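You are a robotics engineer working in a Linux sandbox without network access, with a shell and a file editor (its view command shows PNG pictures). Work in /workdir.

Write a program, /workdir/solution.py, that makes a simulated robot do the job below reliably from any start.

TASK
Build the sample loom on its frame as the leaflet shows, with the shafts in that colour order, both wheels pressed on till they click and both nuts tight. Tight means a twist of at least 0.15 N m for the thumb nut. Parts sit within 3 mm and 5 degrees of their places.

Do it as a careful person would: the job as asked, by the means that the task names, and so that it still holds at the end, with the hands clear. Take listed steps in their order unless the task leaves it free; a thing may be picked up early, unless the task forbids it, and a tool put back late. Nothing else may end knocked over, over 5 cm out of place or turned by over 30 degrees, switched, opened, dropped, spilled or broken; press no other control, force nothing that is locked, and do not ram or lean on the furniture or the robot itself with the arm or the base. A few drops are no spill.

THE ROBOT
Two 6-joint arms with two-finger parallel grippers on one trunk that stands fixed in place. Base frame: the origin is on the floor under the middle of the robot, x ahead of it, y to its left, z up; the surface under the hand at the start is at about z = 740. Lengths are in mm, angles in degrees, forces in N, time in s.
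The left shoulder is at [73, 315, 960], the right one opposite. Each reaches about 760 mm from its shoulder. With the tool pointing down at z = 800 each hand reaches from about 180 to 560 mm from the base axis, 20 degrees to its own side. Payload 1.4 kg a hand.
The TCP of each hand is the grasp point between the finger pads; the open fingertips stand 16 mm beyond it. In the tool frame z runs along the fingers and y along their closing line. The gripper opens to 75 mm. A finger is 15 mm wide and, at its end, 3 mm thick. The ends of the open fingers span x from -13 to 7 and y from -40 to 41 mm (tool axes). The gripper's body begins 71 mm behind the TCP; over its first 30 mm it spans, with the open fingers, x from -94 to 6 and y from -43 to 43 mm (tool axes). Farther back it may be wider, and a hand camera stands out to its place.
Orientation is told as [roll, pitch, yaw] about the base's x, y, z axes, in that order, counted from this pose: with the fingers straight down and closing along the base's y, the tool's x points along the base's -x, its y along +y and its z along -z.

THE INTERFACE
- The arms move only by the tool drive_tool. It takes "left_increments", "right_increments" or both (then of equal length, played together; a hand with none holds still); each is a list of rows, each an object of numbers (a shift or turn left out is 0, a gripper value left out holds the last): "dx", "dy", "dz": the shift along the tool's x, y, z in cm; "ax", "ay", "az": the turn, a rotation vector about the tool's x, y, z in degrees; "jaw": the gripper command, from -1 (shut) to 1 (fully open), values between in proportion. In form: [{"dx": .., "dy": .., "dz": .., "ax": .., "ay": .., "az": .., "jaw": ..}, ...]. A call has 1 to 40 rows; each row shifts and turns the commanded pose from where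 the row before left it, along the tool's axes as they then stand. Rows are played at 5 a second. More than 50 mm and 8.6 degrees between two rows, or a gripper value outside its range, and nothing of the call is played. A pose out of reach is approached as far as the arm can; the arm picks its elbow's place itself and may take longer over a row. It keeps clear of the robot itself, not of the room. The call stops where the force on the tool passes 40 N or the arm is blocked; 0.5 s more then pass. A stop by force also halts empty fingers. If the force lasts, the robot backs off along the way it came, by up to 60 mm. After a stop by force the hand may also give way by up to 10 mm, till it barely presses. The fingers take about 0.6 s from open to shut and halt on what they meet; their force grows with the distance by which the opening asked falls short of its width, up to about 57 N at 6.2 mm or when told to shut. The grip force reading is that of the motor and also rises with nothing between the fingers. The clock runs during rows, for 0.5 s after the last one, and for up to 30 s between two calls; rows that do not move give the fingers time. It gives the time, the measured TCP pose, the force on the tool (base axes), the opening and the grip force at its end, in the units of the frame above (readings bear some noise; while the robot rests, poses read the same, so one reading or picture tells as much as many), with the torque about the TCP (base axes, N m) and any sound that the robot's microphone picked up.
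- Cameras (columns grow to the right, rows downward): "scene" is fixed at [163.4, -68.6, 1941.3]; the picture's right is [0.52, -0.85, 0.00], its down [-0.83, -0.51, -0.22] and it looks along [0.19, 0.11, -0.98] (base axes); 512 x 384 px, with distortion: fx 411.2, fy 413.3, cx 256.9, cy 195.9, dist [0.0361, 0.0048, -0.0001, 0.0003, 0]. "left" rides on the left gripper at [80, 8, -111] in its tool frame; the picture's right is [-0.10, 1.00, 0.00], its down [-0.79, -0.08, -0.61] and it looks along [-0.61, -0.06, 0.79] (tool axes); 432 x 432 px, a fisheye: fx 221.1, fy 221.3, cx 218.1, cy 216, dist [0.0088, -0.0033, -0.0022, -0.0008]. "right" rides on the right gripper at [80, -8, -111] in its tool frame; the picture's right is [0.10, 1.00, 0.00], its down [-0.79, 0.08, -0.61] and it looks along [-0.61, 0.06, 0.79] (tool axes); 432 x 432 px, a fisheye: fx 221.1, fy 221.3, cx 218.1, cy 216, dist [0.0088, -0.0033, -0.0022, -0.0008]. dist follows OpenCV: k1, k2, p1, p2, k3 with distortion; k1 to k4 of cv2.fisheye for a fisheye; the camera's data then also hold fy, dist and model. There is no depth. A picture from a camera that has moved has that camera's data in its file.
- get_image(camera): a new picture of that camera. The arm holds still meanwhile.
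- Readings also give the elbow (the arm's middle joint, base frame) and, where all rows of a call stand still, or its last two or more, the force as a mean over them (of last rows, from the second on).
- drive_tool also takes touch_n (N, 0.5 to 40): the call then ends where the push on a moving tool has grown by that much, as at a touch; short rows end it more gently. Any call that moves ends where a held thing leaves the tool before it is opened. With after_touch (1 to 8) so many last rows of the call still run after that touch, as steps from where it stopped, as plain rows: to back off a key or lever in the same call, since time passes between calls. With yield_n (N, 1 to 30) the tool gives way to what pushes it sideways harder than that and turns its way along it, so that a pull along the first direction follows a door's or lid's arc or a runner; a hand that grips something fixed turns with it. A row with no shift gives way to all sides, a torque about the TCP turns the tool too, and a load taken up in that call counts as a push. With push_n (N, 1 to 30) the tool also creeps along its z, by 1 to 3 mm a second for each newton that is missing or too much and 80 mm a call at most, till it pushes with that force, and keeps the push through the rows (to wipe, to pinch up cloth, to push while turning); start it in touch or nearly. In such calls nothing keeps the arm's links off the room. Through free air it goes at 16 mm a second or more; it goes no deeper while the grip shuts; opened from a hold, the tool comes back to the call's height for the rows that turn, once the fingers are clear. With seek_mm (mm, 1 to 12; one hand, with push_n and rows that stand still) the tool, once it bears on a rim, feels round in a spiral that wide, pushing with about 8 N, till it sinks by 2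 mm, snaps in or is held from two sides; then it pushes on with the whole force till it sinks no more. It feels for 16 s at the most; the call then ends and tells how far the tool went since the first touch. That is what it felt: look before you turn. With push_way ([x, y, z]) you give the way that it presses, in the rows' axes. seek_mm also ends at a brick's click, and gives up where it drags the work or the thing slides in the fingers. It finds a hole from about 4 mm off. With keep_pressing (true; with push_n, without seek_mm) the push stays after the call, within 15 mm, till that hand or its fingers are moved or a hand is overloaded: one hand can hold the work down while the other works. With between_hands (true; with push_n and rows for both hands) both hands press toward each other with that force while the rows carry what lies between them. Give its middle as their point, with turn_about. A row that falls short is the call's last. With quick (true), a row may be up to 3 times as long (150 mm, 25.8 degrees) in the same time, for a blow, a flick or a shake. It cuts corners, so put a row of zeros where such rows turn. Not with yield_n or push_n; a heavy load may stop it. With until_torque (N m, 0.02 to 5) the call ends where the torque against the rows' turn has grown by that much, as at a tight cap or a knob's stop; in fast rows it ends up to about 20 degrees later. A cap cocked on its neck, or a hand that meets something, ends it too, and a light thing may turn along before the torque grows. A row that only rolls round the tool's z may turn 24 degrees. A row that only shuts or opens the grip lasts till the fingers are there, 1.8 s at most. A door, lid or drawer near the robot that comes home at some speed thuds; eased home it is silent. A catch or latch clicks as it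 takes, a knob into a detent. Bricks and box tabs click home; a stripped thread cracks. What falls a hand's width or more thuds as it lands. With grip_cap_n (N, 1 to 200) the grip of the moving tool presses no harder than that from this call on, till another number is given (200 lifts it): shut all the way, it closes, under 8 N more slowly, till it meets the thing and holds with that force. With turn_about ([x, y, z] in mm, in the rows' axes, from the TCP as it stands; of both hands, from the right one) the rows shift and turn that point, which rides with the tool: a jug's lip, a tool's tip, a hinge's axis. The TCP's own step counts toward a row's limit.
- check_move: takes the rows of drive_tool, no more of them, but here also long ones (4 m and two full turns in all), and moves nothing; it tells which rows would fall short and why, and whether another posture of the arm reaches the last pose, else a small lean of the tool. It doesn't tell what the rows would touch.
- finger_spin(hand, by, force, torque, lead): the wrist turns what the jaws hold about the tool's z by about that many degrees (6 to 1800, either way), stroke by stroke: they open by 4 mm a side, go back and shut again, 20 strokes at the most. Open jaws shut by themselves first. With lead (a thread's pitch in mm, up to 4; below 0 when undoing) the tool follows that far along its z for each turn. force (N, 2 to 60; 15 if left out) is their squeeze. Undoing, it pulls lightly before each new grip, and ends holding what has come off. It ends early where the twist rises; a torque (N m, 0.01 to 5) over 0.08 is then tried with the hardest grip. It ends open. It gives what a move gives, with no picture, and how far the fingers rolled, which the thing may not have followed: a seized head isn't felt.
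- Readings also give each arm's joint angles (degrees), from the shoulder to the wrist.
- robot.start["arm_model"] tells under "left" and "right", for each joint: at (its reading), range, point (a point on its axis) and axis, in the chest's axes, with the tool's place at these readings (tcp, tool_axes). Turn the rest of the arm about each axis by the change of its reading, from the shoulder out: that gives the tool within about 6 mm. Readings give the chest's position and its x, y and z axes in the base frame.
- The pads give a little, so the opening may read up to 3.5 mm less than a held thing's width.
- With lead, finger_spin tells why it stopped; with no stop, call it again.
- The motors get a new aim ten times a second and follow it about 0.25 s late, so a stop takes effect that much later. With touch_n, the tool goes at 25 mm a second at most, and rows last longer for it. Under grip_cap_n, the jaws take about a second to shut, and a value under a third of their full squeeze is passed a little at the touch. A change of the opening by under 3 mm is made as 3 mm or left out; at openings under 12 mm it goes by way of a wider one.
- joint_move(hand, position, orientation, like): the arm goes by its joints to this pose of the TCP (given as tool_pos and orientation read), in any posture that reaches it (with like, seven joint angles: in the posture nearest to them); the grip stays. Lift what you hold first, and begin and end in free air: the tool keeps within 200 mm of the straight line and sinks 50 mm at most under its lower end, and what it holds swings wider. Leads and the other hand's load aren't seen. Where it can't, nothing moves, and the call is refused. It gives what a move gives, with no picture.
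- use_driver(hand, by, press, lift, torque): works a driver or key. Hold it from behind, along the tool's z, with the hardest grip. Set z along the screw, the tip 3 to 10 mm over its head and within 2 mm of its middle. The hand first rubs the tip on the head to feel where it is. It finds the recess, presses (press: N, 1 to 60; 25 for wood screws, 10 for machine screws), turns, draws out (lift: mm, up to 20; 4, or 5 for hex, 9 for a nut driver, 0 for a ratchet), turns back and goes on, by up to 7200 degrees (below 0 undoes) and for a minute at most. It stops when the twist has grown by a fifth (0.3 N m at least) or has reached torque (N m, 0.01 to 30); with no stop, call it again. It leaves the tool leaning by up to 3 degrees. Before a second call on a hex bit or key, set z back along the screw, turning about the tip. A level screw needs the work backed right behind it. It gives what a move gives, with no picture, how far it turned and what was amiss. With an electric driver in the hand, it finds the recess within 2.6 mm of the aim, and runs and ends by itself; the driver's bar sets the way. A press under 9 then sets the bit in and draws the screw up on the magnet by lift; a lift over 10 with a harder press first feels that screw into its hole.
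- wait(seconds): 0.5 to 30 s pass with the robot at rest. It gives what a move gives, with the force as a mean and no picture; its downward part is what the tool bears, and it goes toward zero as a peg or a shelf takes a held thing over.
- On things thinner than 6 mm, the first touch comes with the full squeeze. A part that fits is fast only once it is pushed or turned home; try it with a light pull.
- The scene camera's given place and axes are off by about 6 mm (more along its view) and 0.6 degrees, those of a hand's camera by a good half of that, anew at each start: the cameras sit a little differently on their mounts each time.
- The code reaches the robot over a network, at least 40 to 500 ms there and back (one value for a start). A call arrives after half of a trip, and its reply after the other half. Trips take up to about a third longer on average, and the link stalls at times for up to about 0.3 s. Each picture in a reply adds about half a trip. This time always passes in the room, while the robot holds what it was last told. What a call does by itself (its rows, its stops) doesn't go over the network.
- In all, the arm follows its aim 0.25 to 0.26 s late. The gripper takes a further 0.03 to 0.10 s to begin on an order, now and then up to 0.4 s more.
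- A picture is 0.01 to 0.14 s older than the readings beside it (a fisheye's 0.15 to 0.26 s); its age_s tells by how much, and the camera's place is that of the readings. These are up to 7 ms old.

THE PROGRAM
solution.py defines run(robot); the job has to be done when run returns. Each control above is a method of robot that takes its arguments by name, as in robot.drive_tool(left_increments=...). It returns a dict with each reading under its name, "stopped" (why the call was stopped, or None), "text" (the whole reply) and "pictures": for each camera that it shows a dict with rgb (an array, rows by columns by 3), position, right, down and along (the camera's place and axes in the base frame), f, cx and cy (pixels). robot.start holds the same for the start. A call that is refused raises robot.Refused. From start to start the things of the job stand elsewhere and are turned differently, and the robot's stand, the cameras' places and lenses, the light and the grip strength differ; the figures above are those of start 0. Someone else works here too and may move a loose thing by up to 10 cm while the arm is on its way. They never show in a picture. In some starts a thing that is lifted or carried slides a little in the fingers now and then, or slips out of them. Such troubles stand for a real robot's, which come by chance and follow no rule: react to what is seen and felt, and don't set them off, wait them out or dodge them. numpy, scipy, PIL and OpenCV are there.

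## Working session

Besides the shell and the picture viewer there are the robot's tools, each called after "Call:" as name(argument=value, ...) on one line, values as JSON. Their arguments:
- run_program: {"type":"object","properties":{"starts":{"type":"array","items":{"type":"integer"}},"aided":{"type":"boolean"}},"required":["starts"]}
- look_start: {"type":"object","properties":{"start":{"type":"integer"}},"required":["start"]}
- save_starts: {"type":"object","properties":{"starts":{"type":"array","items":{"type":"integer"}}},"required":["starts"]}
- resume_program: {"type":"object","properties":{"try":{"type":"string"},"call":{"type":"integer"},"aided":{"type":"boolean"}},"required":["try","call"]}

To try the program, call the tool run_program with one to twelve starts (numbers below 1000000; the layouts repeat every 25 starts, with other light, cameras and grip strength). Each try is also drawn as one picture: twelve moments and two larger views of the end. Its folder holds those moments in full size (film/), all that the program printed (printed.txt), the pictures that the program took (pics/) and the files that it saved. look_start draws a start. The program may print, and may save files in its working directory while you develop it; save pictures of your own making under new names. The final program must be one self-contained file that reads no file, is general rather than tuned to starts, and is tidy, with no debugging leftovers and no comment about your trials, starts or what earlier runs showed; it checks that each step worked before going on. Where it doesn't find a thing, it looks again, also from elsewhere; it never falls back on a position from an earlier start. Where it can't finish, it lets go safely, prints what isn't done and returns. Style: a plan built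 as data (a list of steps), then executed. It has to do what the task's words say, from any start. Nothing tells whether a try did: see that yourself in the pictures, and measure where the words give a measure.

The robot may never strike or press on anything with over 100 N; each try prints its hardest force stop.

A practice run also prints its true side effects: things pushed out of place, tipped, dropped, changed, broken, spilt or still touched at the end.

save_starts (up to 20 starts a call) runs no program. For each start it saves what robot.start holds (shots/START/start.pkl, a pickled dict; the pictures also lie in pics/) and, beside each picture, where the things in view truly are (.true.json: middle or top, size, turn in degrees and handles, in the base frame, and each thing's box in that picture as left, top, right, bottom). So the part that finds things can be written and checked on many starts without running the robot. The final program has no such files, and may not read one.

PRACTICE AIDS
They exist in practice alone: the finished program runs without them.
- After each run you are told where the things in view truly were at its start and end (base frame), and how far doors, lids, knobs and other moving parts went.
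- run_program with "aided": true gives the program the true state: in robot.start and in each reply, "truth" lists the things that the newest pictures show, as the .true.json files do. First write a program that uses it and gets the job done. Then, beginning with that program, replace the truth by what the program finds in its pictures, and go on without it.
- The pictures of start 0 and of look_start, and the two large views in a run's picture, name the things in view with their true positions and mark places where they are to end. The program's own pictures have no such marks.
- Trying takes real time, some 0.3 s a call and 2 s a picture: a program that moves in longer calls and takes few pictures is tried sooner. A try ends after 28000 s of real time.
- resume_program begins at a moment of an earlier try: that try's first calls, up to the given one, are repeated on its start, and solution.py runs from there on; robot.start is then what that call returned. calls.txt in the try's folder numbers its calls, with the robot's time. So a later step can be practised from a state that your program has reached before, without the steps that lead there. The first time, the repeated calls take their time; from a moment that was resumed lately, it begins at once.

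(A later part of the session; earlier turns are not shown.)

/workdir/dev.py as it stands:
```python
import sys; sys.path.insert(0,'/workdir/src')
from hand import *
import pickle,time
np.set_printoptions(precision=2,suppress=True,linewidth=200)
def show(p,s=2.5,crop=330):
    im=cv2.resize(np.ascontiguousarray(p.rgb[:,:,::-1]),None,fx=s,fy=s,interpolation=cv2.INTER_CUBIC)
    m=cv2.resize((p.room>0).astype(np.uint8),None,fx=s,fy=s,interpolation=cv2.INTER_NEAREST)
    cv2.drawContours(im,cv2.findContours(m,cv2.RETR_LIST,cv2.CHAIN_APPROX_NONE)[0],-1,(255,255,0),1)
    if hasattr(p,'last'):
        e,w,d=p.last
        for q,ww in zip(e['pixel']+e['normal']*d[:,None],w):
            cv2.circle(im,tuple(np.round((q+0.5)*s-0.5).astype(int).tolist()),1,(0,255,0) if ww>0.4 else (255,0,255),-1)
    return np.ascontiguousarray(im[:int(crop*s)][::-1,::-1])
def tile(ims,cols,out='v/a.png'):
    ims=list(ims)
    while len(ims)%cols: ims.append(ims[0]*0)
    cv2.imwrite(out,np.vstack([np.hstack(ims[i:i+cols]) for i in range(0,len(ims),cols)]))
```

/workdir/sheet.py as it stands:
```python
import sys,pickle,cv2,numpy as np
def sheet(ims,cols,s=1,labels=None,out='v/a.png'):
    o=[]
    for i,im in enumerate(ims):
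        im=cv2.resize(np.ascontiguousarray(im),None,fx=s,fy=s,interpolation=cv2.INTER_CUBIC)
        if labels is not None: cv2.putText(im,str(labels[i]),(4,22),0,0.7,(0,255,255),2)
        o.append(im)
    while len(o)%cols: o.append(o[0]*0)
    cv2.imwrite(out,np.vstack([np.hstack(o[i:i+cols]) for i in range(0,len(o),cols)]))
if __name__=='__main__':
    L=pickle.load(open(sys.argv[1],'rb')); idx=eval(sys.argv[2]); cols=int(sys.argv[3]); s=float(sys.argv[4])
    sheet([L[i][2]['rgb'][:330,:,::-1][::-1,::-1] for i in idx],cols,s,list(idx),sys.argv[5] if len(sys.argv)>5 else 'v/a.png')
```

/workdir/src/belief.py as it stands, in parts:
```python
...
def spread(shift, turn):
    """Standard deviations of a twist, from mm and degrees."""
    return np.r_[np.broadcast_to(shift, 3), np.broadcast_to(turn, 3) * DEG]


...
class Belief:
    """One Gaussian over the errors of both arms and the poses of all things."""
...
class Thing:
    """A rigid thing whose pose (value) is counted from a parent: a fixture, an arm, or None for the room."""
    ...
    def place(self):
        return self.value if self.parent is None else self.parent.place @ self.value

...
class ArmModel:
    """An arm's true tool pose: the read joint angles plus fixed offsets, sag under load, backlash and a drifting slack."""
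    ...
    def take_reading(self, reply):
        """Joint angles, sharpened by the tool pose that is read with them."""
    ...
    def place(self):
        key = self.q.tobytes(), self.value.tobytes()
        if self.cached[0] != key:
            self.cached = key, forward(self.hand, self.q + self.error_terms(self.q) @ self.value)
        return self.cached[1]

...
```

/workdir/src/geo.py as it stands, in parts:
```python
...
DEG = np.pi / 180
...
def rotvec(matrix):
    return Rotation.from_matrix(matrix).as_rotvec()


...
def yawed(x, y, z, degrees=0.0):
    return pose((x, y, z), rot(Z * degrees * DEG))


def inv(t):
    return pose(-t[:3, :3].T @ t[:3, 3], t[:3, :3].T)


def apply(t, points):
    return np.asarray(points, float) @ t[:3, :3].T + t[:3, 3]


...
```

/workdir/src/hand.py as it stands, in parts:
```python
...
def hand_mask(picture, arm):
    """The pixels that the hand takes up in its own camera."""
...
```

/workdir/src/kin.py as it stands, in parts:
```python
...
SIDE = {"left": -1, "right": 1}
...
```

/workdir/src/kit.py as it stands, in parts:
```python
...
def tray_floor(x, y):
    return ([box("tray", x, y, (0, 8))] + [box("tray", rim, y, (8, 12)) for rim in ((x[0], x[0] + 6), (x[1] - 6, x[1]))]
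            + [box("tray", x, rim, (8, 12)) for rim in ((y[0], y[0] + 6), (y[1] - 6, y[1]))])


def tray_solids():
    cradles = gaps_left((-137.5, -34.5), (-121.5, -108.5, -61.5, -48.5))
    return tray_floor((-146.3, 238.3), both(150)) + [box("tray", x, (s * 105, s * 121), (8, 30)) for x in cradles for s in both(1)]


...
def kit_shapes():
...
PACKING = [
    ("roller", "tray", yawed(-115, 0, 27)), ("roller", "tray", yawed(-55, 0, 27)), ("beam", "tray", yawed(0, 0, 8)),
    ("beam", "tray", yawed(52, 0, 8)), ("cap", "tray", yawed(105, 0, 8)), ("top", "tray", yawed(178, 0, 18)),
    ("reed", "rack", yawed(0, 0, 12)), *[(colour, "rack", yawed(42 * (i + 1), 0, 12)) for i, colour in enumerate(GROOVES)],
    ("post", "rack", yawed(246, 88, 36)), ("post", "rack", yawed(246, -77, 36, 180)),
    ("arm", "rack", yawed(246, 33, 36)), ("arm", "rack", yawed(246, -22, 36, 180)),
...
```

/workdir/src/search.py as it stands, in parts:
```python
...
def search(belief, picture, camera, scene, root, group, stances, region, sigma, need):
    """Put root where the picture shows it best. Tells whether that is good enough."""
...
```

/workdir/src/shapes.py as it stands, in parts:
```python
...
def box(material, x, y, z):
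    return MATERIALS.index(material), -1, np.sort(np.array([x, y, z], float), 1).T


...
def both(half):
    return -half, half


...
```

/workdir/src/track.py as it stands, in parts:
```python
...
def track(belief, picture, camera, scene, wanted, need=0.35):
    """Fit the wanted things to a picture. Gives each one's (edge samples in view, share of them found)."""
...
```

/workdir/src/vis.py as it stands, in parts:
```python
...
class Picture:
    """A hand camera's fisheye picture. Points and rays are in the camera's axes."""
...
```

Call:
run_program(starts=[0,1,5,9,12,19,21,24])

```text
start 0: the program ran to its end; ended at 20 s after 24 calls; force stops 0; side effects: none; picture: runs/011_start0/film.png
truly, at the start (base frame, mm): heddle shaft middle [336.0, 327.0, 846.0], turned -90.0 degrees; heddle shaft middle [378.0, 327.0, 846.0], turned -90.0 degrees; heddle shaft middle [420.0, 327.0, 846.0], turned -90.0 degrees; heddle shaft middle [462.0, 327.0, 846.0], turned -90.0 degrees; reed middle [294.0, 327.0, 798.0], turned -90.0 degrees; castle post middle [540.0, 415.0, 848.0], turned -90.0 degrees; beater arm middle [540.0, 360.0, 818.0], turned -90.0 degrees; castle post middle [540.0, 250.0, 848.0], turned 90.0 degrees; beater arm middle [540.0, 305.0, 818.0], turned 90.0 degrees; apron roller middle [291.0, -337.0, 767.0], turned 180.0 degrees; cross beam middle [406.0, -330.0, 757.0], turned -90.0 degrees; apron roller middle [351.0, -337.0, 767.0], turned 180.0 degrees; cross beam middle [458.0, -330.0, 757.0], turned -90.0 degrees; beater cap middle [511.0, -330.0, 765.0], turned -90.0 degrees; castle top middle [584.0, -330.0, 764.0], turned -90.0 degrees; ratchet wheel middle [315.0, 187.0, 772.0], turned 0.0 degrees
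truly, at the end (base frame, mm): heddle shaft middle [336.0, 327.0, 846.0], turned -90.0 degrees; heddle shaft middle [378.0, 327.0, 846.0], turned -90.0 degrees; heddle shaft middle [420.0, 327.0, 846.0], turned -90.0 degrees; heddle shaft middle [462.0, 327.0, 846.0], turned -90.0 degrees; reed middle [294.0, 327.0, 798.0], turned -90.0 degrees; castle post middle [540.0, 415.0, 848.0], turned -90.0 degrees; beater arm middle [540.0, 360.0, 818.0], turned -90.0 degrees; castle post middle [540.0, 250.0, 848.0], turned 90.0 degrees; beater arm middle [540.0, 305.0, 818.0], turned 90.0 degrees; apron roller middle [291.0, -337.0, 767.0], turned 180.0 degrees; cross beam middle [406.0, -330.0, 757.0], turned -90.0 degrees; apron roller middle [351.0, -337.0, 767.0], turned 180.0 degrees; cross beam middle [458.0, -330.0, 757.0], turned -90.0 degrees; beater cap middle [511.0, -330.0, 765.0], turned -90.0 degrees; castle top middle [584.0, -330.0, 764.0], turned -90.0 degrees; ratchet wheel middle [315.0, 187.0, 772.0], turned 0.0 degrees
/workdir/runs/011_start0 True 2

start 1: the program ran to its end; ended at 27 s after 24 calls; force stops 0; side effects: none; picture: runs/011_start1/film.png
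truly, at the start (base frame, mm): heddle shaft middle [397.0, 292.0, 846.0], turned -93.0 degrees; heddle shaft middle [439.0, 290.0, 846.0], turned -93.0 degrees; heddle shaft middle [481.0, 288.0, 846.0], turned -93.0 degrees; heddle shaft middle [523.0, 285.0, 846.0], turned -93.0 degrees; reed middle [355.0, 294.0, 798.0], turned -93.0 degrees; castle post middle [606.0, 369.0, 848.0], turned -93.0 degrees; beater arm middle [603.0, 314.0, 818.0], turned -93.0 degrees; castle post middle [597.0, 204.0, 848.0], turned 87.0 degrees; beater arm middle [600.0, 259.0, 818.0], turned 87.0 degrees; apron roller middle [341.0, -387.0, 767.0], turned 180.0 degrees; cross beam middle [456.0, -380.0, 757.0], turned -90.0 degrees; apron roller middle [401.0, -387.0, 767.0], turned 180.0 degrees; cross beam middle [508.0, -380.0, 757.0], turned -90.0 degrees; beater cap middle [561.0, -380.0, 765.0], turned -90.0 degrees; castle top middle [634.0, -380.0, 764.0], turned -90.0 degrees; ratchet wheel middle [369.0, 154.0, 772.0], turned -3.0 degrees
truly, at the end (base frame, mm): heddle shaft middle [397.0, 292.0, 846.0], turned -93.0 degrees; heddle shaft middle [439.0, 290.0, 846.0], turned -93.0 degrees; heddle shaft middle [481.0, 288.0, 846.0], turned -93.0 degrees; heddle shaft middle [523.0, 285.0, 846.0], turned -93.0 degrees; reed middle [355.0, 294.0, 798.0], turned -93.0 degrees; castle post middle [606.0, 369.0, 848.0], turned -93.0 degrees; beater arm middle [603.0, 314.0, 818.0], turned -93.0 degrees; castle post middle [597.0, 204.0, 848.0], turned 87.0 degrees; beater arm middle [600.0, 259.0, 818.0], turned 87.0 degrees; apron roller middle [341.0, -387.0, 767.0], turned 180.0 degrees; cross beam middle [456.0, -380.0, 757.0], turned -90.0 degrees; apron roller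 middle [401.0, -387.0, 767.0], turned 180.0 degrees; cross beam middle [508.0, -380.0, 757.0], turned -90.0 degrees; beater cap middle [561.0, -380.0, 765.0], turned -90.0 degrees; castle top middle [634.0, -380.0, 764.0], turned -90.0 degrees; ratchet wheel middle [369.0, 154.0, 772.0], turned -3.0 degrees
/workdir/runs/011_start1 True 2

start 5: the program ran to its end; ended at 21 s after 24 calls; force stops 0; side effects: none; picture: runs/011_start5/film.png
truly, at the start (base frame, mm): heddle shaft middle [325.0, 225.0, 846.0], turned -89.0 degrees; heddle shaft middle [367.0, 226.0, 846.0], turned -89.0 degrees; heddle shaft middle [409.0, 227.0, 846.0], turned -89.0 degrees; heddle shaft middle [451.0, 228.0, 846.0], turned -89.0 degrees; reed middle [283.0, 224.0, 798.0], turned -89.0 degrees; castle post middle [527.0, 317.0, 848.0], turned -89.0 degrees; beater arm middle [528.0, 262.0, 818.0], turned -89.0 degrees; castle post middle [530.0, 152.0, 848.0], turned 91.0 degrees; beater arm middle [529.0, 207.0, 818.0], turned 91.0 degrees; apron roller middle [291.0, -436.0, 767.0], turned -180.0 degrees; cross beam middle [406.0, -430.0, 757.0], turned -90.0 degrees; apron roller middle [351.0, -436.0, 767.0], turned -180.0 degrees; cross beam middle [458.0, -430.0, 757.0], turned -90.0 degrees; beater cap middle [511.0, -430.0, 765.0], turned -90.0 degrees; castle top middle [670.0, -429.0, 756.0], turned 177.0 degrees; ratchet wheel middle [307.0, 85.0, 772.0], turned 1.0 degrees
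truly, at the end (base frame, mm): heddle shaft middle [325.0, 225.0, 846.0], turned -89.0 degrees; heddle shaft middle [367.0, 226.0, 846.0], turned -89.0 degrees; heddle shaft middle [409.0, 227.0, 846.0], turned -89.0 degrees; heddle shaft middle [451.0, 228.0, 846.0], turned -89.0 degrees; reed middle [283.0, 224.0, 798.0], turned -89.0 degrees; castle post middle [527.0, 317.0, 848.0], turned -89.0 degrees; beater arm middle [528.0, 262.0, 818.0], turned -89.0 degrees; castle post middle [530.0, 152.0, 848.0], turned 91.0 degrees; beater arm middle [529.0, 207.0, 818.0], turned 91.0 degrees; apron roller middle [291.0, -436.0, 767.0], turned -180.0 degrees; cross beam middle [406.0, -430.0, 757.0], turned -90.0 degrees; apron roller middle [351.0, -436.0, 767.0], turned -180.0 degrees; cross beam middle [458.0, -430.0, 757.0], turned -90.0 degrees; beater cap middle [511.0, -430.0, 765.0], turned -90.0 degrees; castle top middle [670.0, -429.0, 756.0], turned 177.0 degrees; ratchet wheel middle [307.0, 85.0, 772.0], turned 1.0 degrees
/workdir/runs/011_start5 True 2

start 9: the program ran to its end; ended at 18 s after 24 calls; force stops 0; side effects: none; picture: runs/011_start9/film.png
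truly, at the start (base frame, mm): heddle shaft middle [336.0, 178.0, 846.0], turned -89.0 degrees; heddle shaft middle [378.0, 179.0, 846.0], turned -89.0 degrees; heddle shaft middle [420.0, 180.0, 846.0], turned -89.0 degrees; heddle shaft middle [462.0, 180.0, 846.0], turned -89.0 degrees; reed middle [294.0, 177.0, 798.0], turned -89.0 degrees; castle post middle [539.0, 270.0, 848.0], turned -89.0 degrees; beater arm middle [539.0, 215.0, 818.0], turned -89.0 degrees; castle post middle [541.0, 105.0, 848.0], turned 91.0 degrees; beater arm middle [540.0, 160.0, 818.0], turned 91.0 degrees; apron roller middle [291.0, -487.0, 767.0], turned 180.0 degrees; cross beam middle [406.0, -480.0, 757.0], turned -90.0 degrees; apron roller middle [351.0, -487.0, 767.0], turned 180.0 degrees; cross beam middle [458.0, -480.0, 757.0], turned -90.0 degrees; beater cap middle [511.0, -480.0, 765.0], turned -90.0 degrees; castle top middle [676.0, -442.0, 756.0], turned 178.0 degrees; ratchet wheel middle [318.0, 38.0, 772.0], turned 1.0 degrees
truly, at the end (base frame, mm): heddle shaft middle [336.0, 178.0, 846.0], turned -89.0 degrees; heddle shaft middle [378.0, 179.0, 846.0], turned -89.0 degrees; heddle shaft middle [420.0, 180.0, 846.0], turned -89.0 degrees; heddle shaft middle [462.0, 180.0, 846.0], turned -89.0 degrees; reed middle [294.0, 177.0, 798.0], turned -89.0 degrees; castle post middle [539.0, 270.0, 848.0], turned -89.0 degrees; beater arm middle [539.0, 215.0, 818.0], turned -89.0 degrees; castle post middle [541.0, 105.0, 848.0], turned 91.0 degrees; beater arm middle [540.0, 160.0, 818.0], turned 91.0 degrees; apron roller middle [291.0, -487.0, 767.0], turned 180.0 degrees; cross beam middle [406.0, -480.0, 757.0], turned -90.0 degrees; apron roller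 middle [351.0, -487.0, 767.0], turned 180.0 degrees; cross beam middle [458.0, -480.0, 757.0], turned -90.0 degrees; beater cap middle [511.0, -480.0, 765.0], turned -90.0 degrees; castle top middle [676.0, -442.0, 756.0], turned 178.0 degrees; ratchet wheel middle [318.0, 38.0, 772.0], turned 1.0 degrees
/workdir/runs/011_start9 True 2

start 12: the program ran to its end; ended at 21 s after 24 calls; force stops 0; side effects: none; picture: runs/011_start12/film.png
truly, at the start (base frame, mm): heddle shaft middle [325.0, 130.0, 846.0], turned -88.0 degrees; heddle shaft middle [367.0, 131.0, 846.0], turned -88.0 degrees; heddle shaft middle [409.0, 133.0, 846.0], turned -88.0 degrees; heddle shaft middle [451.0, 134.0, 846.0], turned -88.0 degrees; reed middle [283.0, 128.0, 798.0], turned -88.0 degrees; castle post middle [526.0, 225.0, 848.0], turned -88.0 degrees; beater arm middle [528.0, 170.0, 818.0], turned -88.0 degrees; castle post middle [532.0, 60.0, 848.0], turned 92.0 degrees; beater arm middle [530.0, 115.0, 818.0], turned 92.0 degrees; apron roller middle [291.0, -537.0, 767.0], turned 180.0 degrees; cross beam middle [406.0, -530.0, 757.0], turned -90.0 degrees; apron roller middle [351.0, -537.0, 767.0], turned 180.0 degrees; cross beam middle [458.0, -530.0, 757.0], turned -90.0 degrees; beater cap middle [511.0, -530.0, 765.0], turned -90.0 degrees; castle top middle [584.0, -530.0, 764.0], turned -90.0 degrees; ratchet wheel middle [310.0, -11.0, 772.0], turned 2.0 degrees
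truly, at the end (base frame, mm): heddle shaft middle [325.0, 130.0, 846.0], turned -88.0 degrees; heddle shaft middle [367.0, 131.0, 846.0], turned -88.0 degrees; heddle shaft middle [409.0, 133.0, 846.0], turned -88.0 degrees; heddle shaft middle [451.0, 134.0, 846.0], turned -88.0 degrees; reed middle [283.0, 128.0, 798.0], turned -88.0 degrees; castle post middle [526.0, 225.0, 848.0], turned -88.0 degrees; beater arm middle [528.0, 170.0, 818.0], turned -88.0 degrees; castle post middle [532.0, 60.0, 848.0], turned 92.0 degrees; beater arm middle [530.0, 115.0, 818.0], turned 92.0 degrees; apron roller middle [291.0, -537.0, 767.0], turned 180.0 degrees; cross beam middle [406.0, -530.0, 757.0], turned -90.0 degrees; apron roller middle [351.0, -537.0, 767.0], turned 180.0 degrees; cross beam middle [458.0, -530.0, 757.0], turned -90.0 degrees; beater cap middle [511.0, -530.0, 765.0], turned -90.0 degrees; castle top middle [584.0, -530.0, 764.0], turned -90.0 degrees; ratchet wheel middle [310.0, -11.0, 772.0], turned 2.0 degrees
/workdir/runs/011_start12 True 2

start 19: the program ran to its end; ended at 25 s after 24 calls; force stops 0; side effects: none; picture: runs/011_start19/film.png
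truly, at the start (base frame, mm): heddle shaft middle [279.0, 288.0, 846.0], turned -93.0 degrees; heddle shaft middle [321.0, 286.0, 846.0], turned -93.0 degrees; heddle shaft middle [363.0, 284.0, 846.0], turned -93.0 degrees; heddle shaft middle [405.0, 282.0, 846.0], turned -93.0 degrees; reed middle [237.0, 290.0, 798.0], turned -93.0 degrees; castle post middle [487.0, 366.0, 848.0], turned -93.0 degrees; beater arm middle [484.0, 311.0, 818.0], turned -93.0 degrees; castle post middle [479.0, 201.0, 848.0], turned 87.0 degrees; beater arm middle [481.0, 256.0, 818.0], turned 87.0 degrees; apron roller middle [241.0, -387.0, 767.0], turned 180.0 degrees; cross beam middle [356.0, -380.0, 757.0], turned -90.0 degrees; apron roller middle [301.0, -387.0, 767.0], turned 180.0 degrees; cross beam middle [408.0, -380.0, 757.0], turned -90.0 degrees; beater cap middle [461.0, -380.0, 765.0], turned -90.0 degrees; castle top middle [631.0, -352.0, 757.0], turned 166.0 degrees; ratchet wheel middle [251.0, 149.0, 772.0], turned -3.0 degrees
truly, at the end (base frame, mm): heddle shaft middle [279.0, 288.0, 846.0], turned -93.0 degrees; heddle shaft middle [321.0, 286.0, 846.0], turned -93.0 degrees; heddle shaft middle [363.0, 284.0, 846.0], turned -93.0 degrees; heddle shaft middle [405.0, 282.0, 846.0], turned -93.0 degrees; reed middle [237.0, 290.0, 798.0], turned -93.0 degrees; castle post middle [487.0, 366.0, 848.0], turned -93.0 degrees; beater arm middle [484.0, 311.0, 818.0], turned -93.0 degrees; castle post middle [479.0, 201.0, 848.0], turned 87.0 degrees; apron roller middle [241.0, -387.0, 767.0], turned 180.0 degrees; cross beam middle [356.0, -380.0, 757.0], turned -90.0 degrees; apron roller middle [301.0, -387.0, 767.0], turned 180.0 degrees; cross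 beam middle [408.0, -380.0, 757.0], turned -90.0 degrees; beater cap middle [461.0, -380.0, 765.0], turned -90.0 degrees; castle top middle [631.0, -352.0, 757.0], turned 166.0 degrees; ratchet wheel middle [251.0, 149.0, 772.0], turned -3.0 degrees; thumb nut middle [390.0, 140.0, 756.0], turned -120.0 degrees
/workdir/runs/011_start19 True 2

start 21: the program ran to its end; ended at 19 s after 24 calls; force stops 0; side effects: none; picture: runs/011_start21/film.png
truly, at the start (base frame, mm): heddle shaft middle [334.0, 172.0, 846.0], turned -90.0 degrees; heddle shaft middle [376.0, 172.0, 846.0], turned -90.0 degrees; heddle shaft middle [418.0, 172.0, 846.0], turned -90.0 degrees; heddle shaft middle [460.0, 172.0, 846.0], turned -90.0 degrees; reed middle [292.0, 172.0, 798.0], turned -90.0 degrees; castle post middle [538.0, 261.0, 848.0], turned -90.0 degrees; beater arm middle [538.0, 206.0, 818.0], turned -90.0 degrees; castle post middle [538.0, 96.0, 848.0], turned 90.0 degrees; beater arm middle [538.0, 151.0, 818.0], turned 90.0 degrees; apron roller middle [291.0, -486.0, 767.0], turned -180.0 degrees; cross beam middle [406.0, -480.0, 757.0], turned -90.0 degrees; apron roller middle [351.0, -486.0, 767.0], turned -180.0 degrees; cross beam middle [458.0, -480.0, 757.0], turned -90.0 degrees; beater cap middle [511.0, -480.0, 765.0], turned -90.0 degrees; castle top middle [670.0, -460.0, 756.0], turned -5.0 degrees; ratchet wheel middle [314.0, 32.0, 772.0], turned 0.0 degrees
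truly, at the end (base frame, mm): heddle shaft middle [334.0, 172.0, 846.0], turned -90.0 degrees; heddle shaft middle [376.0, 172.0, 846.0], turned -90.0 degrees; heddle shaft middle [418.0, 172.0, 846.0], turned -90.0 degrees; heddle shaft middle [460.0, 172.0, 846.0], turned -90.0 degrees; reed middle [292.0, 172.0, 798.0], turned -90.0 degrees; castle post middle [538.0, 261.0, 848.0], turned -90.0 degrees; beater arm middle [538.0, 206.0, 818.0], turned -90.0 degrees; castle post middle [538.0, 96.0, 848.0], turned 90.0 degrees; beater arm middle [538.0, 151.0, 818.0], turned 90.0 degrees; apron roller middle [291.0, -486.0, 767.0], turned -180.0 degrees; cross beam middle [406.0, -480.0, 757.0], turned -90.0 degrees; apron roller middle [351.0, -486.0, 767.0], turned -180.0 degrees; cross beam middle [458.0, -480.0, 757.0], turned -90.0 degrees; beater cap middle [511.0, -480.0, 765.0], turned -90.0 degrees; castle top middle [670.0, -460.0, 756.0], turned -5.0 degrees; ratchet wheel middle [314.0, 32.0, 772.0], turned 0.0 degrees
/workdir/runs/011_start21 True 2

start 24: the program ran to its end; ended at 25 s after 24 calls; force stops 0; side effects: none; picture: runs/011_start24/film.png
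truly, at the start (base frame, mm): heddle shaft middle [280.0, 170.0, 846.0], turned -92.0 degrees; heddle shaft middle [322.0, 168.0, 846.0], turned -92.0 degrees; heddle shaft middle [364.0, 167.0, 846.0], turned -92.0 degrees; heddle shaft middle [406.0, 166.0, 846.0], turned -92.0 degrees; reed middle [238.0, 171.0, 798.0], turned -92.0 degrees; castle post middle [487.0, 252.0, 848.0], turned -92.0 degrees; beater arm middle [485.0, 197.0, 818.0], turned -92.0 degrees; castle post middle [482.0, 87.0, 848.0], turned 88.0 degrees; beater arm middle [484.0, 142.0, 818.0], turned 88.0 degrees; apron roller middle [241.0, -487.0, 767.0], turned 180.0 degrees; cross beam middle [356.0, -480.0, 757.0], turned -90.0 degrees; apron roller middle [301.0, -487.0, 767.0], turned 180.0 degrees; cross beam middle [408.0, -480.0, 757.0], turned -90.0 degrees; beater cap middle [461.0, -480.0, 765.0], turned -90.0 degrees; castle top middle [534.0, -480.0, 764.0], turned -90.0 degrees; ratchet wheel middle [256.0, 30.0, 772.0], turned -2.0 degrees
truly, at the end (base frame, mm): heddle shaft middle [280.0, 170.0, 846.0], turned -92.0 degrees; heddle shaft middle [322.0, 168.0, 846.0], turned -92.0 degrees; heddle shaft middle [364.0, 167.0, 846.0], turned -92.0 degrees; heddle shaft middle [406.0, 166.0, 846.0], turned -92.0 degrees; reed middle [238.0, 171.0, 798.0], turned -92.0 degrees; castle post middle [487.0, 252.0, 848.0], turned -92.0 degrees; beater arm middle [485.0, 197.0, 818.0], turned -92.0 degrees; castle post middle [482.0, 87.0, 848.0], turned 88.0 degrees; beater arm middle [484.0, 142.0, 818.0], turned 88.0 degrees; apron roller middle [241.0, -487.0, 767.0], turned 180.0 degrees; cross beam middle [356.0, -480.0, 757.0], turned -90.0 degrees; apron roller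 middle [301.0, -487.0, 767.0], turned 180.0 degrees; cross beam middle [408.0, -480.0, 757.0], turned -90.0 degrees; beater cap middle [461.0, -480.0, 765.0], turned -90.0 degrees; castle top middle [534.0, -480.0, 764.0], turned -90.0 degrees; ratchet wheel middle [256.0, 30.0, 772.0], turned -2.0 degrees
/workdir/runs/011_start24 True 2
```

```bash
cd /workdir && cat > t5.py <<'EOF'
from dev import *
from sheet import sheet
S=[0,1,5,9,12,19,21,24]
LL={s:pickle.load(open(f'runs/011_start{s}/log.pkl','rb')) for s in S}
sheet([LL[s][3][2]['rgb'][60:290,70:370,::-1][::-1,::-1] for s in S],4,1.5,S,'v/a.png')
sheet([LL[s][i][2]['rgb'][:260,:,::-1][::-1,::-1] for s,i in ((0,6),(1,6),(5,6),(12,6),(19,6),(24,6),(9,2),(19,2),(21,2))],3,1.25,None,'v/b.png')
EOF
python3 t5.py
```

```text
(no output)
```

View /workdir/v/a.png

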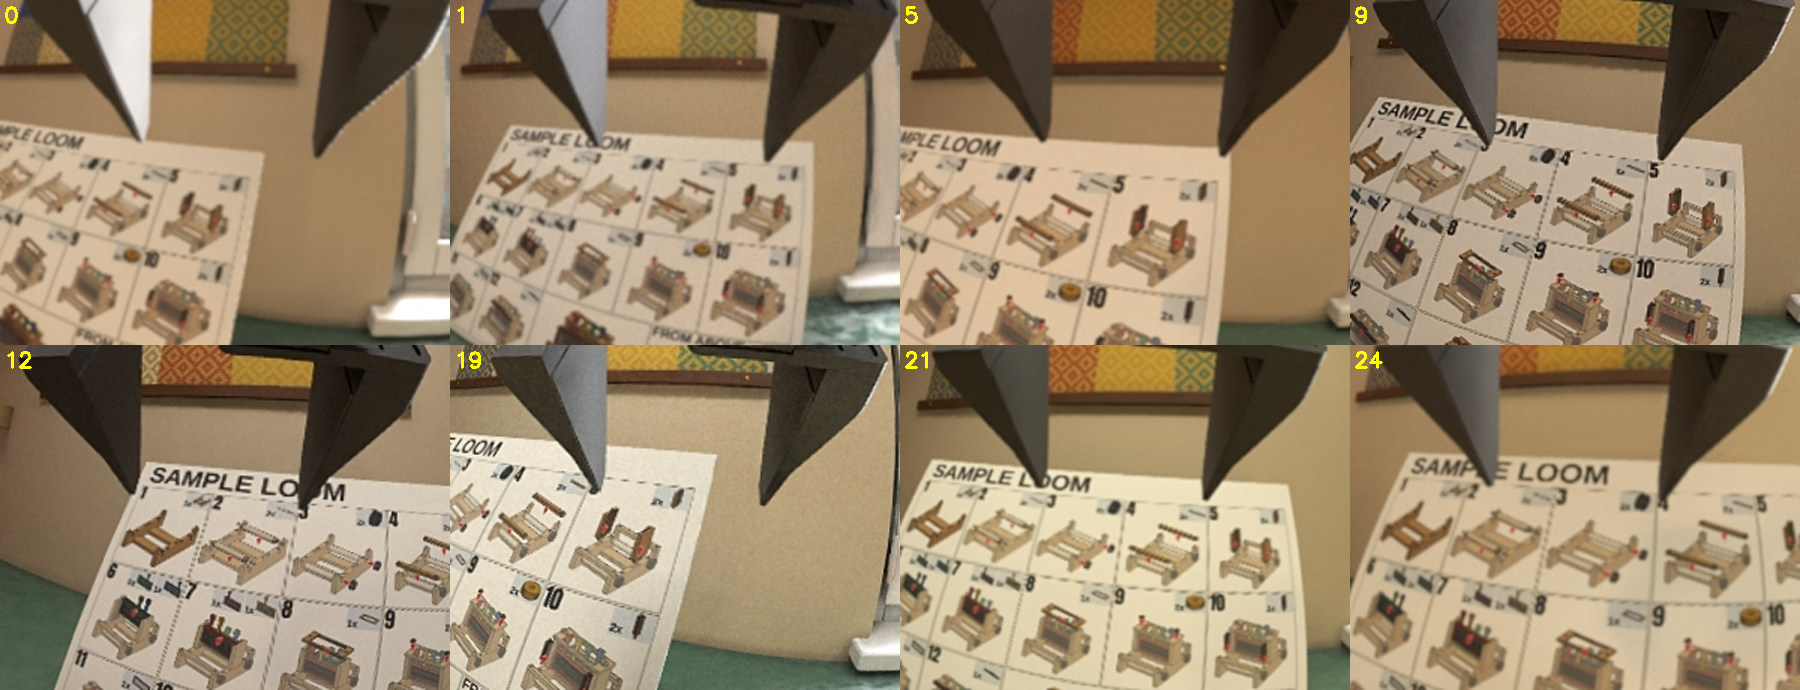

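View /workdir/v/b.png

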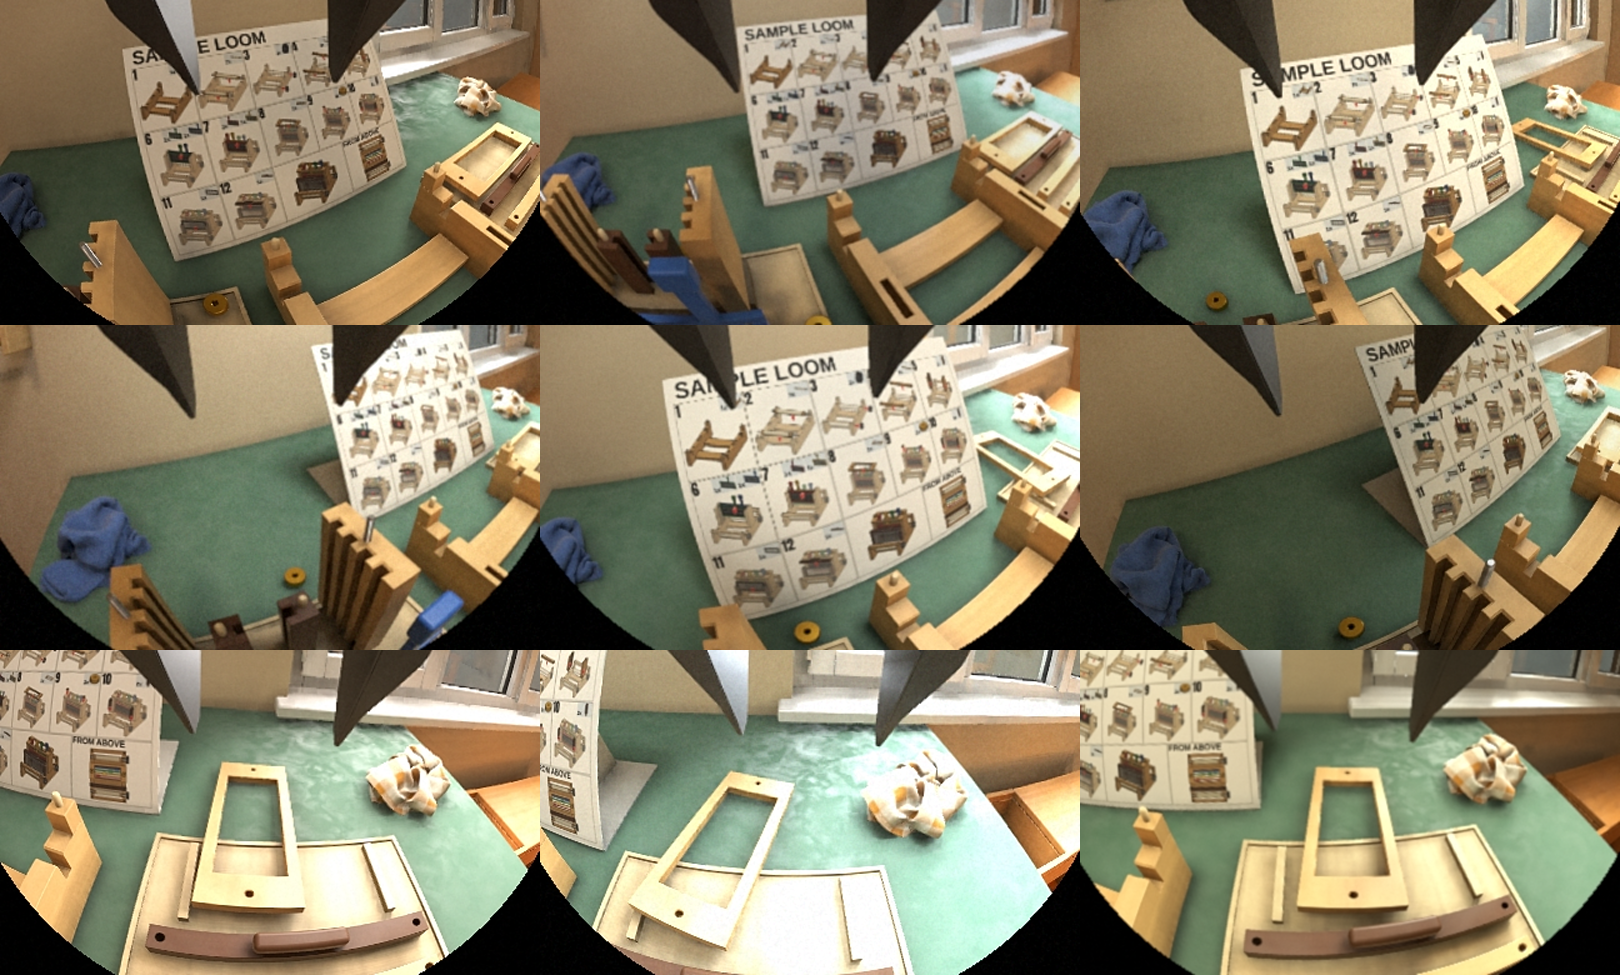

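```bash
cd /workdir && sed -i 's/^from hand import \*/from search import */' dev.py && python3 - <<'EOF'
s=open('src/kit.py').read()
s=s.replace('''    return tray_floor((-146.3, 238.3), both(150)) + [box("tray", x, (s * 105, s * 121), (8, 30)) for x in cradles for s in both(1)]''','''    return (tray_floor((-146.3, 238.3), both(150)) + [box("tray", x, (s * 105, s * 121), (8, 30)) for x in cradles for s in both(1)]
            + [box("tray", (132, 224), (s * 91, s * 99), (8, 18)) for s in both(1)])''')
open('src/kit.py','w').write(s)
EOF
cat > t6.py <<'EOF'
from dev import *
SH=kit_shapes();ims=[]
for s in [0,1,5,9,12,19,21,24]:
    L=pickle.load(open(f'runs/011_start{s}/log.pkl','rb'))
    B=Belief();A={h:ArmModel(B,h) for h in SIDE}
    FX={k:Thing(B,k,SH[k],None,yawed(0,0,0),spread(1,1)) for k in ('frame','tray','rack')}
    P=[Thing(B,k,SH[k],FX[f],T,spread((1,1,.3),(.2,.2,.5))) for k,f,T in PACKING]
    scene=[]
    def pic(i):
        h,r,d=L[i];a=A[h];a.take_reading(r);p=Picture(d,lambda p:hand_mask(p,a))
        if scene: track(B,p,a.camera,scene,scene)
        return p,a.camera
    def go(p,c,root,group,st,reg,sig,need=.45):
        t=time.time();scene.extend(group);ok=search(B,p,c,scene,root,group,st,reg,lambda T:sig,need)
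        print(s,root.kind,ok,p.shares,root.place[:3,3],rotvec(root.place[:3,:3])/DEG,round(time.time()-t,1))
        if not ok: del scene[-len(group):]
    for i,k,reg in ((0,'frame',((300,570),(-260,100))),(1,'tray',((290,560),(-620,-260))),(5,'rack',((160,430),(50,410)))):
        p,c=pic(i);go(p,c,FX[k],[FX[k]]+[t for t in P[:-1] if t.parent is FX[k] and t.kind not in('top','nut')],[yawed(0,0,740,a) for a in range(-12,13,3)],reg,spread((7,7,.3),(.03,.03,3)))
    p,c=pic(2);x,y=FX['tray'].place[:2,3]
    go(p,c,P[5],[P[5]],[yawed(0,0,753,a) for a in range(0,180,4)],((x+130,x+380),(y-130,y+130)),spread((5,5,6),(4,3,3)))
    if s in (9,19): track(B,p,c,scene,scene);ims.append(show(p,2,260))
    p,c=pic(6);x,y=FX['rack'].place[:2,3]
    go(p,c,P[-1],[P[-1]],[yawed(0,0,745)],((x+220,x+480),(y-260,y+100)),spread((5,5,6),(1,1,.1)))
    if s in (0,24): track(B,p,c,scene,scene);ims.append(show(p,2,260))
    print('     nut in rack',apply(inv(FX['rack'].place),P[-1].place[:3,3]))
tile(ims,2)
EOF
python3 t6.py
```

```text
0 frame True [np.float64(0.3), np.float64(0.7), np.float64(0.7), np.float64(0.71), np.float64(0.71), np.float64(0.71)] [437.87  -6.55 740.04] [-0.    0.01 -0.78] 3.8
0 tray True [np.float64(0.59), np.float64(0.63), np.float64(0.63), np.float64(0.63), np.float64(0.63), np.float64(0.64)] [ 411.23 -329.6   739.82] [-0.01 -0.01 -1.89] 5.0
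0 rack True [np.float64(0.31), np.float64(0.69), np.float64(0.69), np.float64(0.7), np.float64(0.7), np.float64(0.7)] [307.71 331.57 739.94] [ 0.   -0.   -0.95] 9.7
0 top True [np.float64(0.51), np.float64(0.55), np.float64(0.6), np.float64(0.62), np.float64(0.63), np.float64(0.63)] [ 591.1  -324.09  759.87] [ 0.17  1.92 -0.23] 4.8
0 nut True [np.float64(0.0), np.float64(0.0), np.float64(0.0), np.float64(0.0), np.float64(0.0), np.float64(0.77)] [589.09 193.33 746.48] [ 0.01 -0.07 -0.  ] 0.1
     nut in rack [ 284.12 -137.01    7.15]
1 frame True [np.float64(0.8), np.float64(0.8), np.float64(0.8), np.float64(0.8), np.float64(0.8), np.float64(0.8)] [482.62 -53.19 739.98] [ 0.    0.   -0.57] 3.8
1 tray True [np.float64(0.43), np.float64(0.47), np.float64(0.68), np.float64(0.68), np.float64(0.68), np.float64(0.68)] [ 457.46 -376.09  739.9 ] [-0.01  0.   -0.51] 4.9
1 rack True [np.float64(0.3), np.float64(0.8), np.float64(0.81), np.float64(0.81), np.float64(0.81), np.float64(0.82)] [363.56 294.38 740.05] [ 0.01  0.   -3.62] 9.8
1 top True [np.float64(0.39), np.float64(0.4), np.float64(0.43), np.float64(0.54), np.float64(0.54), np.float64(0.56)] [ 639.02 -381.76  757.17] [ 0.14 -0.09 -0.12] 4.9
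1 nut False [np.float64(0.0), np.float64(0.0), np.float64(0.0), np.float64(0.0), np.float64(0.0), np.float64(0.0)] [619.59 138.7  751.98] [ 0.01 -0.   -3.48] 0.1
     nut in rack [ 265. -140.   12.]
5 frame True [np.float64(0.4), np.float64(0.77), np.float64(0.77), np.float64(0.77), np.float64(0.77), np.float64(0.78)] [ 435.26 -113.59  740.03] [-0.01  0.    2.96] 3.7
5 tray True [np.float64(0.77), np.float64(0.78), np.float64(0.78), np.float64(0.79), np.float64(0.79), np.float64(0.8)] [ 409.94 -433.7   739.95] [-0.01 -0.   -1.28] 4.6
5 rack True [np.float64(0.62), np.float64(0.62), np.float64(0.7), np.float64(0.7), np.float64(0.7), np.float64(0.71)] [297.04 222.69 740.02] [0.   0.   0.29] 10.0
5 top True [np.float64(0.48), np.float64(0.49), np.float64(0.73), np.float64(0.75), np.float64(0.75), np.float64(0.76)] [ 671.59 -434.52  750.67] [ 2.05  3.82 85.71] 5.3
5 nut True [np.float64(0.0), np.float64(0.0), np.float64(0.0), np.float64(0.0), np.float64(0.0), np.float64(0.84)] [649.53 272.26 746.27] [ 0.08 -0.18  0.  ] 0.1
     nut in rack [352.81  47.01   6.23]
9 frame True [np.float64(0.73), np.float64(0.73), np.float64(0.73), np.float64(0.73), np.float64(0.73), np.float64(0.73)] [ 422.43 -147.17  739.98] [ 0.    0.   -4.62] 3.9
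9 tray True [np.float64(0.62), np.float64(0.68), np.float64(0.68), np.float64(0.68), np.float64(0.68), np.float64(0.68)] [ 399.8  -481.69  740.07] [-0.   -0.   -0.28] 4.6
9 rack True [np.float64(0.28), np.float64(0.32), np.float64(0.61), np.float64(0.7), np.float64(0.7), np.float64(0.72)] [296.68 175.85 740.05] [0.   0.   0.34] 8.6
9 top True [np.float64(0.37), np.float64(0.51), np.float64(0.55), np.float64(0.56), np.float64(0.56), np.float64(0.59)] [ 665.68 -446.88  753.24] [ 2.75  3.98 86.89] 4.5
9 nut True [np.float64(0.0), np.float64(0.0), np.float64(0.0), np.float64(0.0), np.float64(0.0), np.float64(0.83)] [647.5  178.77 745.  ] [ 0.12 -0.09  0.  ] 0.1
     nut in rack [349.33   1.27   5.03]
12 frame True [np.float64(0.77), np.float64(0.78), np.float64(0.78), np.float64(0.78), np.float64(0.78), np.float64(0.78)] [ 419.7  -190.9   739.95] [ 0.   -0.   -3.35] 3.6
12 tray True [np.float64(0.52), np.float64(0.64), np.float64(0.65), np.float64(0.65), np.float64(0.65), np.float64(0.65)] [ 404.86 -522.55  740.06] [-0.   -0.    0.69] 4.6
12 rack True [np.float64(0.31), np.float64(0.37), np.float64(0.7), np.float64(0.7), np.float64(0.7), np.float64(0.71)] [281.85 132.91 740.13] [0.01 0.   2.05] 9.6
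12 top True [np.float64(0.38), np.float64(0.48), np.float64(0.49), np.float64(0.5), np.float64(0.55), np.float64(0.57)] [ 584.95 -525.46  747.17] [ 0.69 -2.38  0.37] 4.9
12 nut True [np.float64(0.0), np.float64(0.0), np.float64(0.0), np.float64(0.0), np.float64(0.0), np.float64(0.76)] [631.34  77.76 744.4 ] [-0.    0.01 -0.  ] 0.1
     nut in rack [346.74 -64.97   4.37]
19 frame True [np.float64(0.74), np.float64(0.75), np.float64(0.75), np.float64(0.75), np.float64(0.75), np.float64(0.76)] [388.88 -36.82 739.95] [ 0.   -0.   -7.77] 3.8
19 tray True [np.float64(0.44), np.float64(0.7), np.float64(0.7), np.float64(0.7), np.float64(0.71), np.float64(0.72)] [ 365.92 -364.71  739.86] [-0.01  0.   -9.13] 4.8
19 rack True [np.float64(0.33), np.float64(0.34), np.float64(0.68), np.float64(0.68), np.float64(0.68), np.float64(0.69)] [269.15 312.99 740.04] [ 0.   -0.02 -7.3 ] 9.8
19 top True [np.float64(0.33), np.float64(0.54), np.float64(0.63), np.float64(0.67), np.float64(0.68), np.float64(0.68)] [ 637.22 -350.54  754.57] [ 5.13  1.14 68.12] 5.1
19 nut True [np.float64(0.28), np.float64(0.37), np.float64(0.44), np.float64(0.47), np.float64(0.57), np.float64(0.73)] [582.25 156.67 747.96] [-0.02 -0.14  0.  ] 0.2
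     nut in rack [ 331.7  -113.54    7.81]
21 frame True [np.float64(0.71), np.float64(0.71), np.float64(0.71), np.float64(0.72), np.float64(0.72), np.float64(0.72)] [ 435.28 -145.88  739.98] [0. 0. 2.] 3.9
21 tray True [np.float64(0.45), np.float64(0.59), np.float64(0.68), np.float64(0.71), np.float64(0.71), np.float64(0.72)] [ 407.76 -475.19  740.15] [-0.   -0.    0.11] 4.8
21 rack True [np.float64(0.33), np.float64(0.35), np.float64(0.36), np.float64(0.67), np.float64(0.67), np.float64(0.67)] [298.66 172.76 740.01] [ 0.    0.   -0.32] 9.2
21 top True [np.float64(0.45), np.float64(0.68), np.float64(0.68), np.float64(0.69), np.float64(0.7), np.float64(0.7)] [ 669.36 -462.09  749.73] [ 2.14  4.04 84.27] 4.9
21 nut False [np.float64(0.0), np.float64(0.0), np.float64(0.0), np.float64(0.0), np.float64(0.0), np.float64(0.0)] [562.14  31.19 751.93] [ 0.01  0.   -0.15] 0.1
     nut in rack [ 265. -140.   12.]
24 frame True [np.float64(0.67), np.float64(0.67), np.float64(0.67), np.float64(0.67), np.float64(0.67), np.float64(0.67)] [ 384.41 -151.28  739.98] [-0.   -0.    4.22] 3.6
24 tray True [np.float64(0.41), np.float64(0.64), np.float64(0.66), np.float64(0.66), np.float64(0.66), np.float64(0.66)] [ 354.31 -475.08  740.07] [ 0.   -0.01 -0.19] 4.3
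24 rack True [np.float64(0.65), np.float64(0.69), np.float64(0.71), np.float64(0.72), np.float64(0.72), np.float64(0.72)] [237.33 177.54 740.06] [ 0.01  0.   -1.97] 9.3
24 top True [np.float64(0.41), np.float64(0.55), np.float64(0.57), np.float64(0.6), np.float64(0.62), np.float64(0.62)] [ 532.02 -474.37  760.64] [-0.    1.51  0.05] 4.8
24 nut True [np.float64(0.0), np.float64(0.0), np.float64(0.0), np.float64(0.0), np.float64(0.0), np.float64(0.78)] [565.82 161.24 746.94] [ 0.03 -0.02  0.  ] 0.1
     nut in rack [328.44  -6.59   8.98]
```

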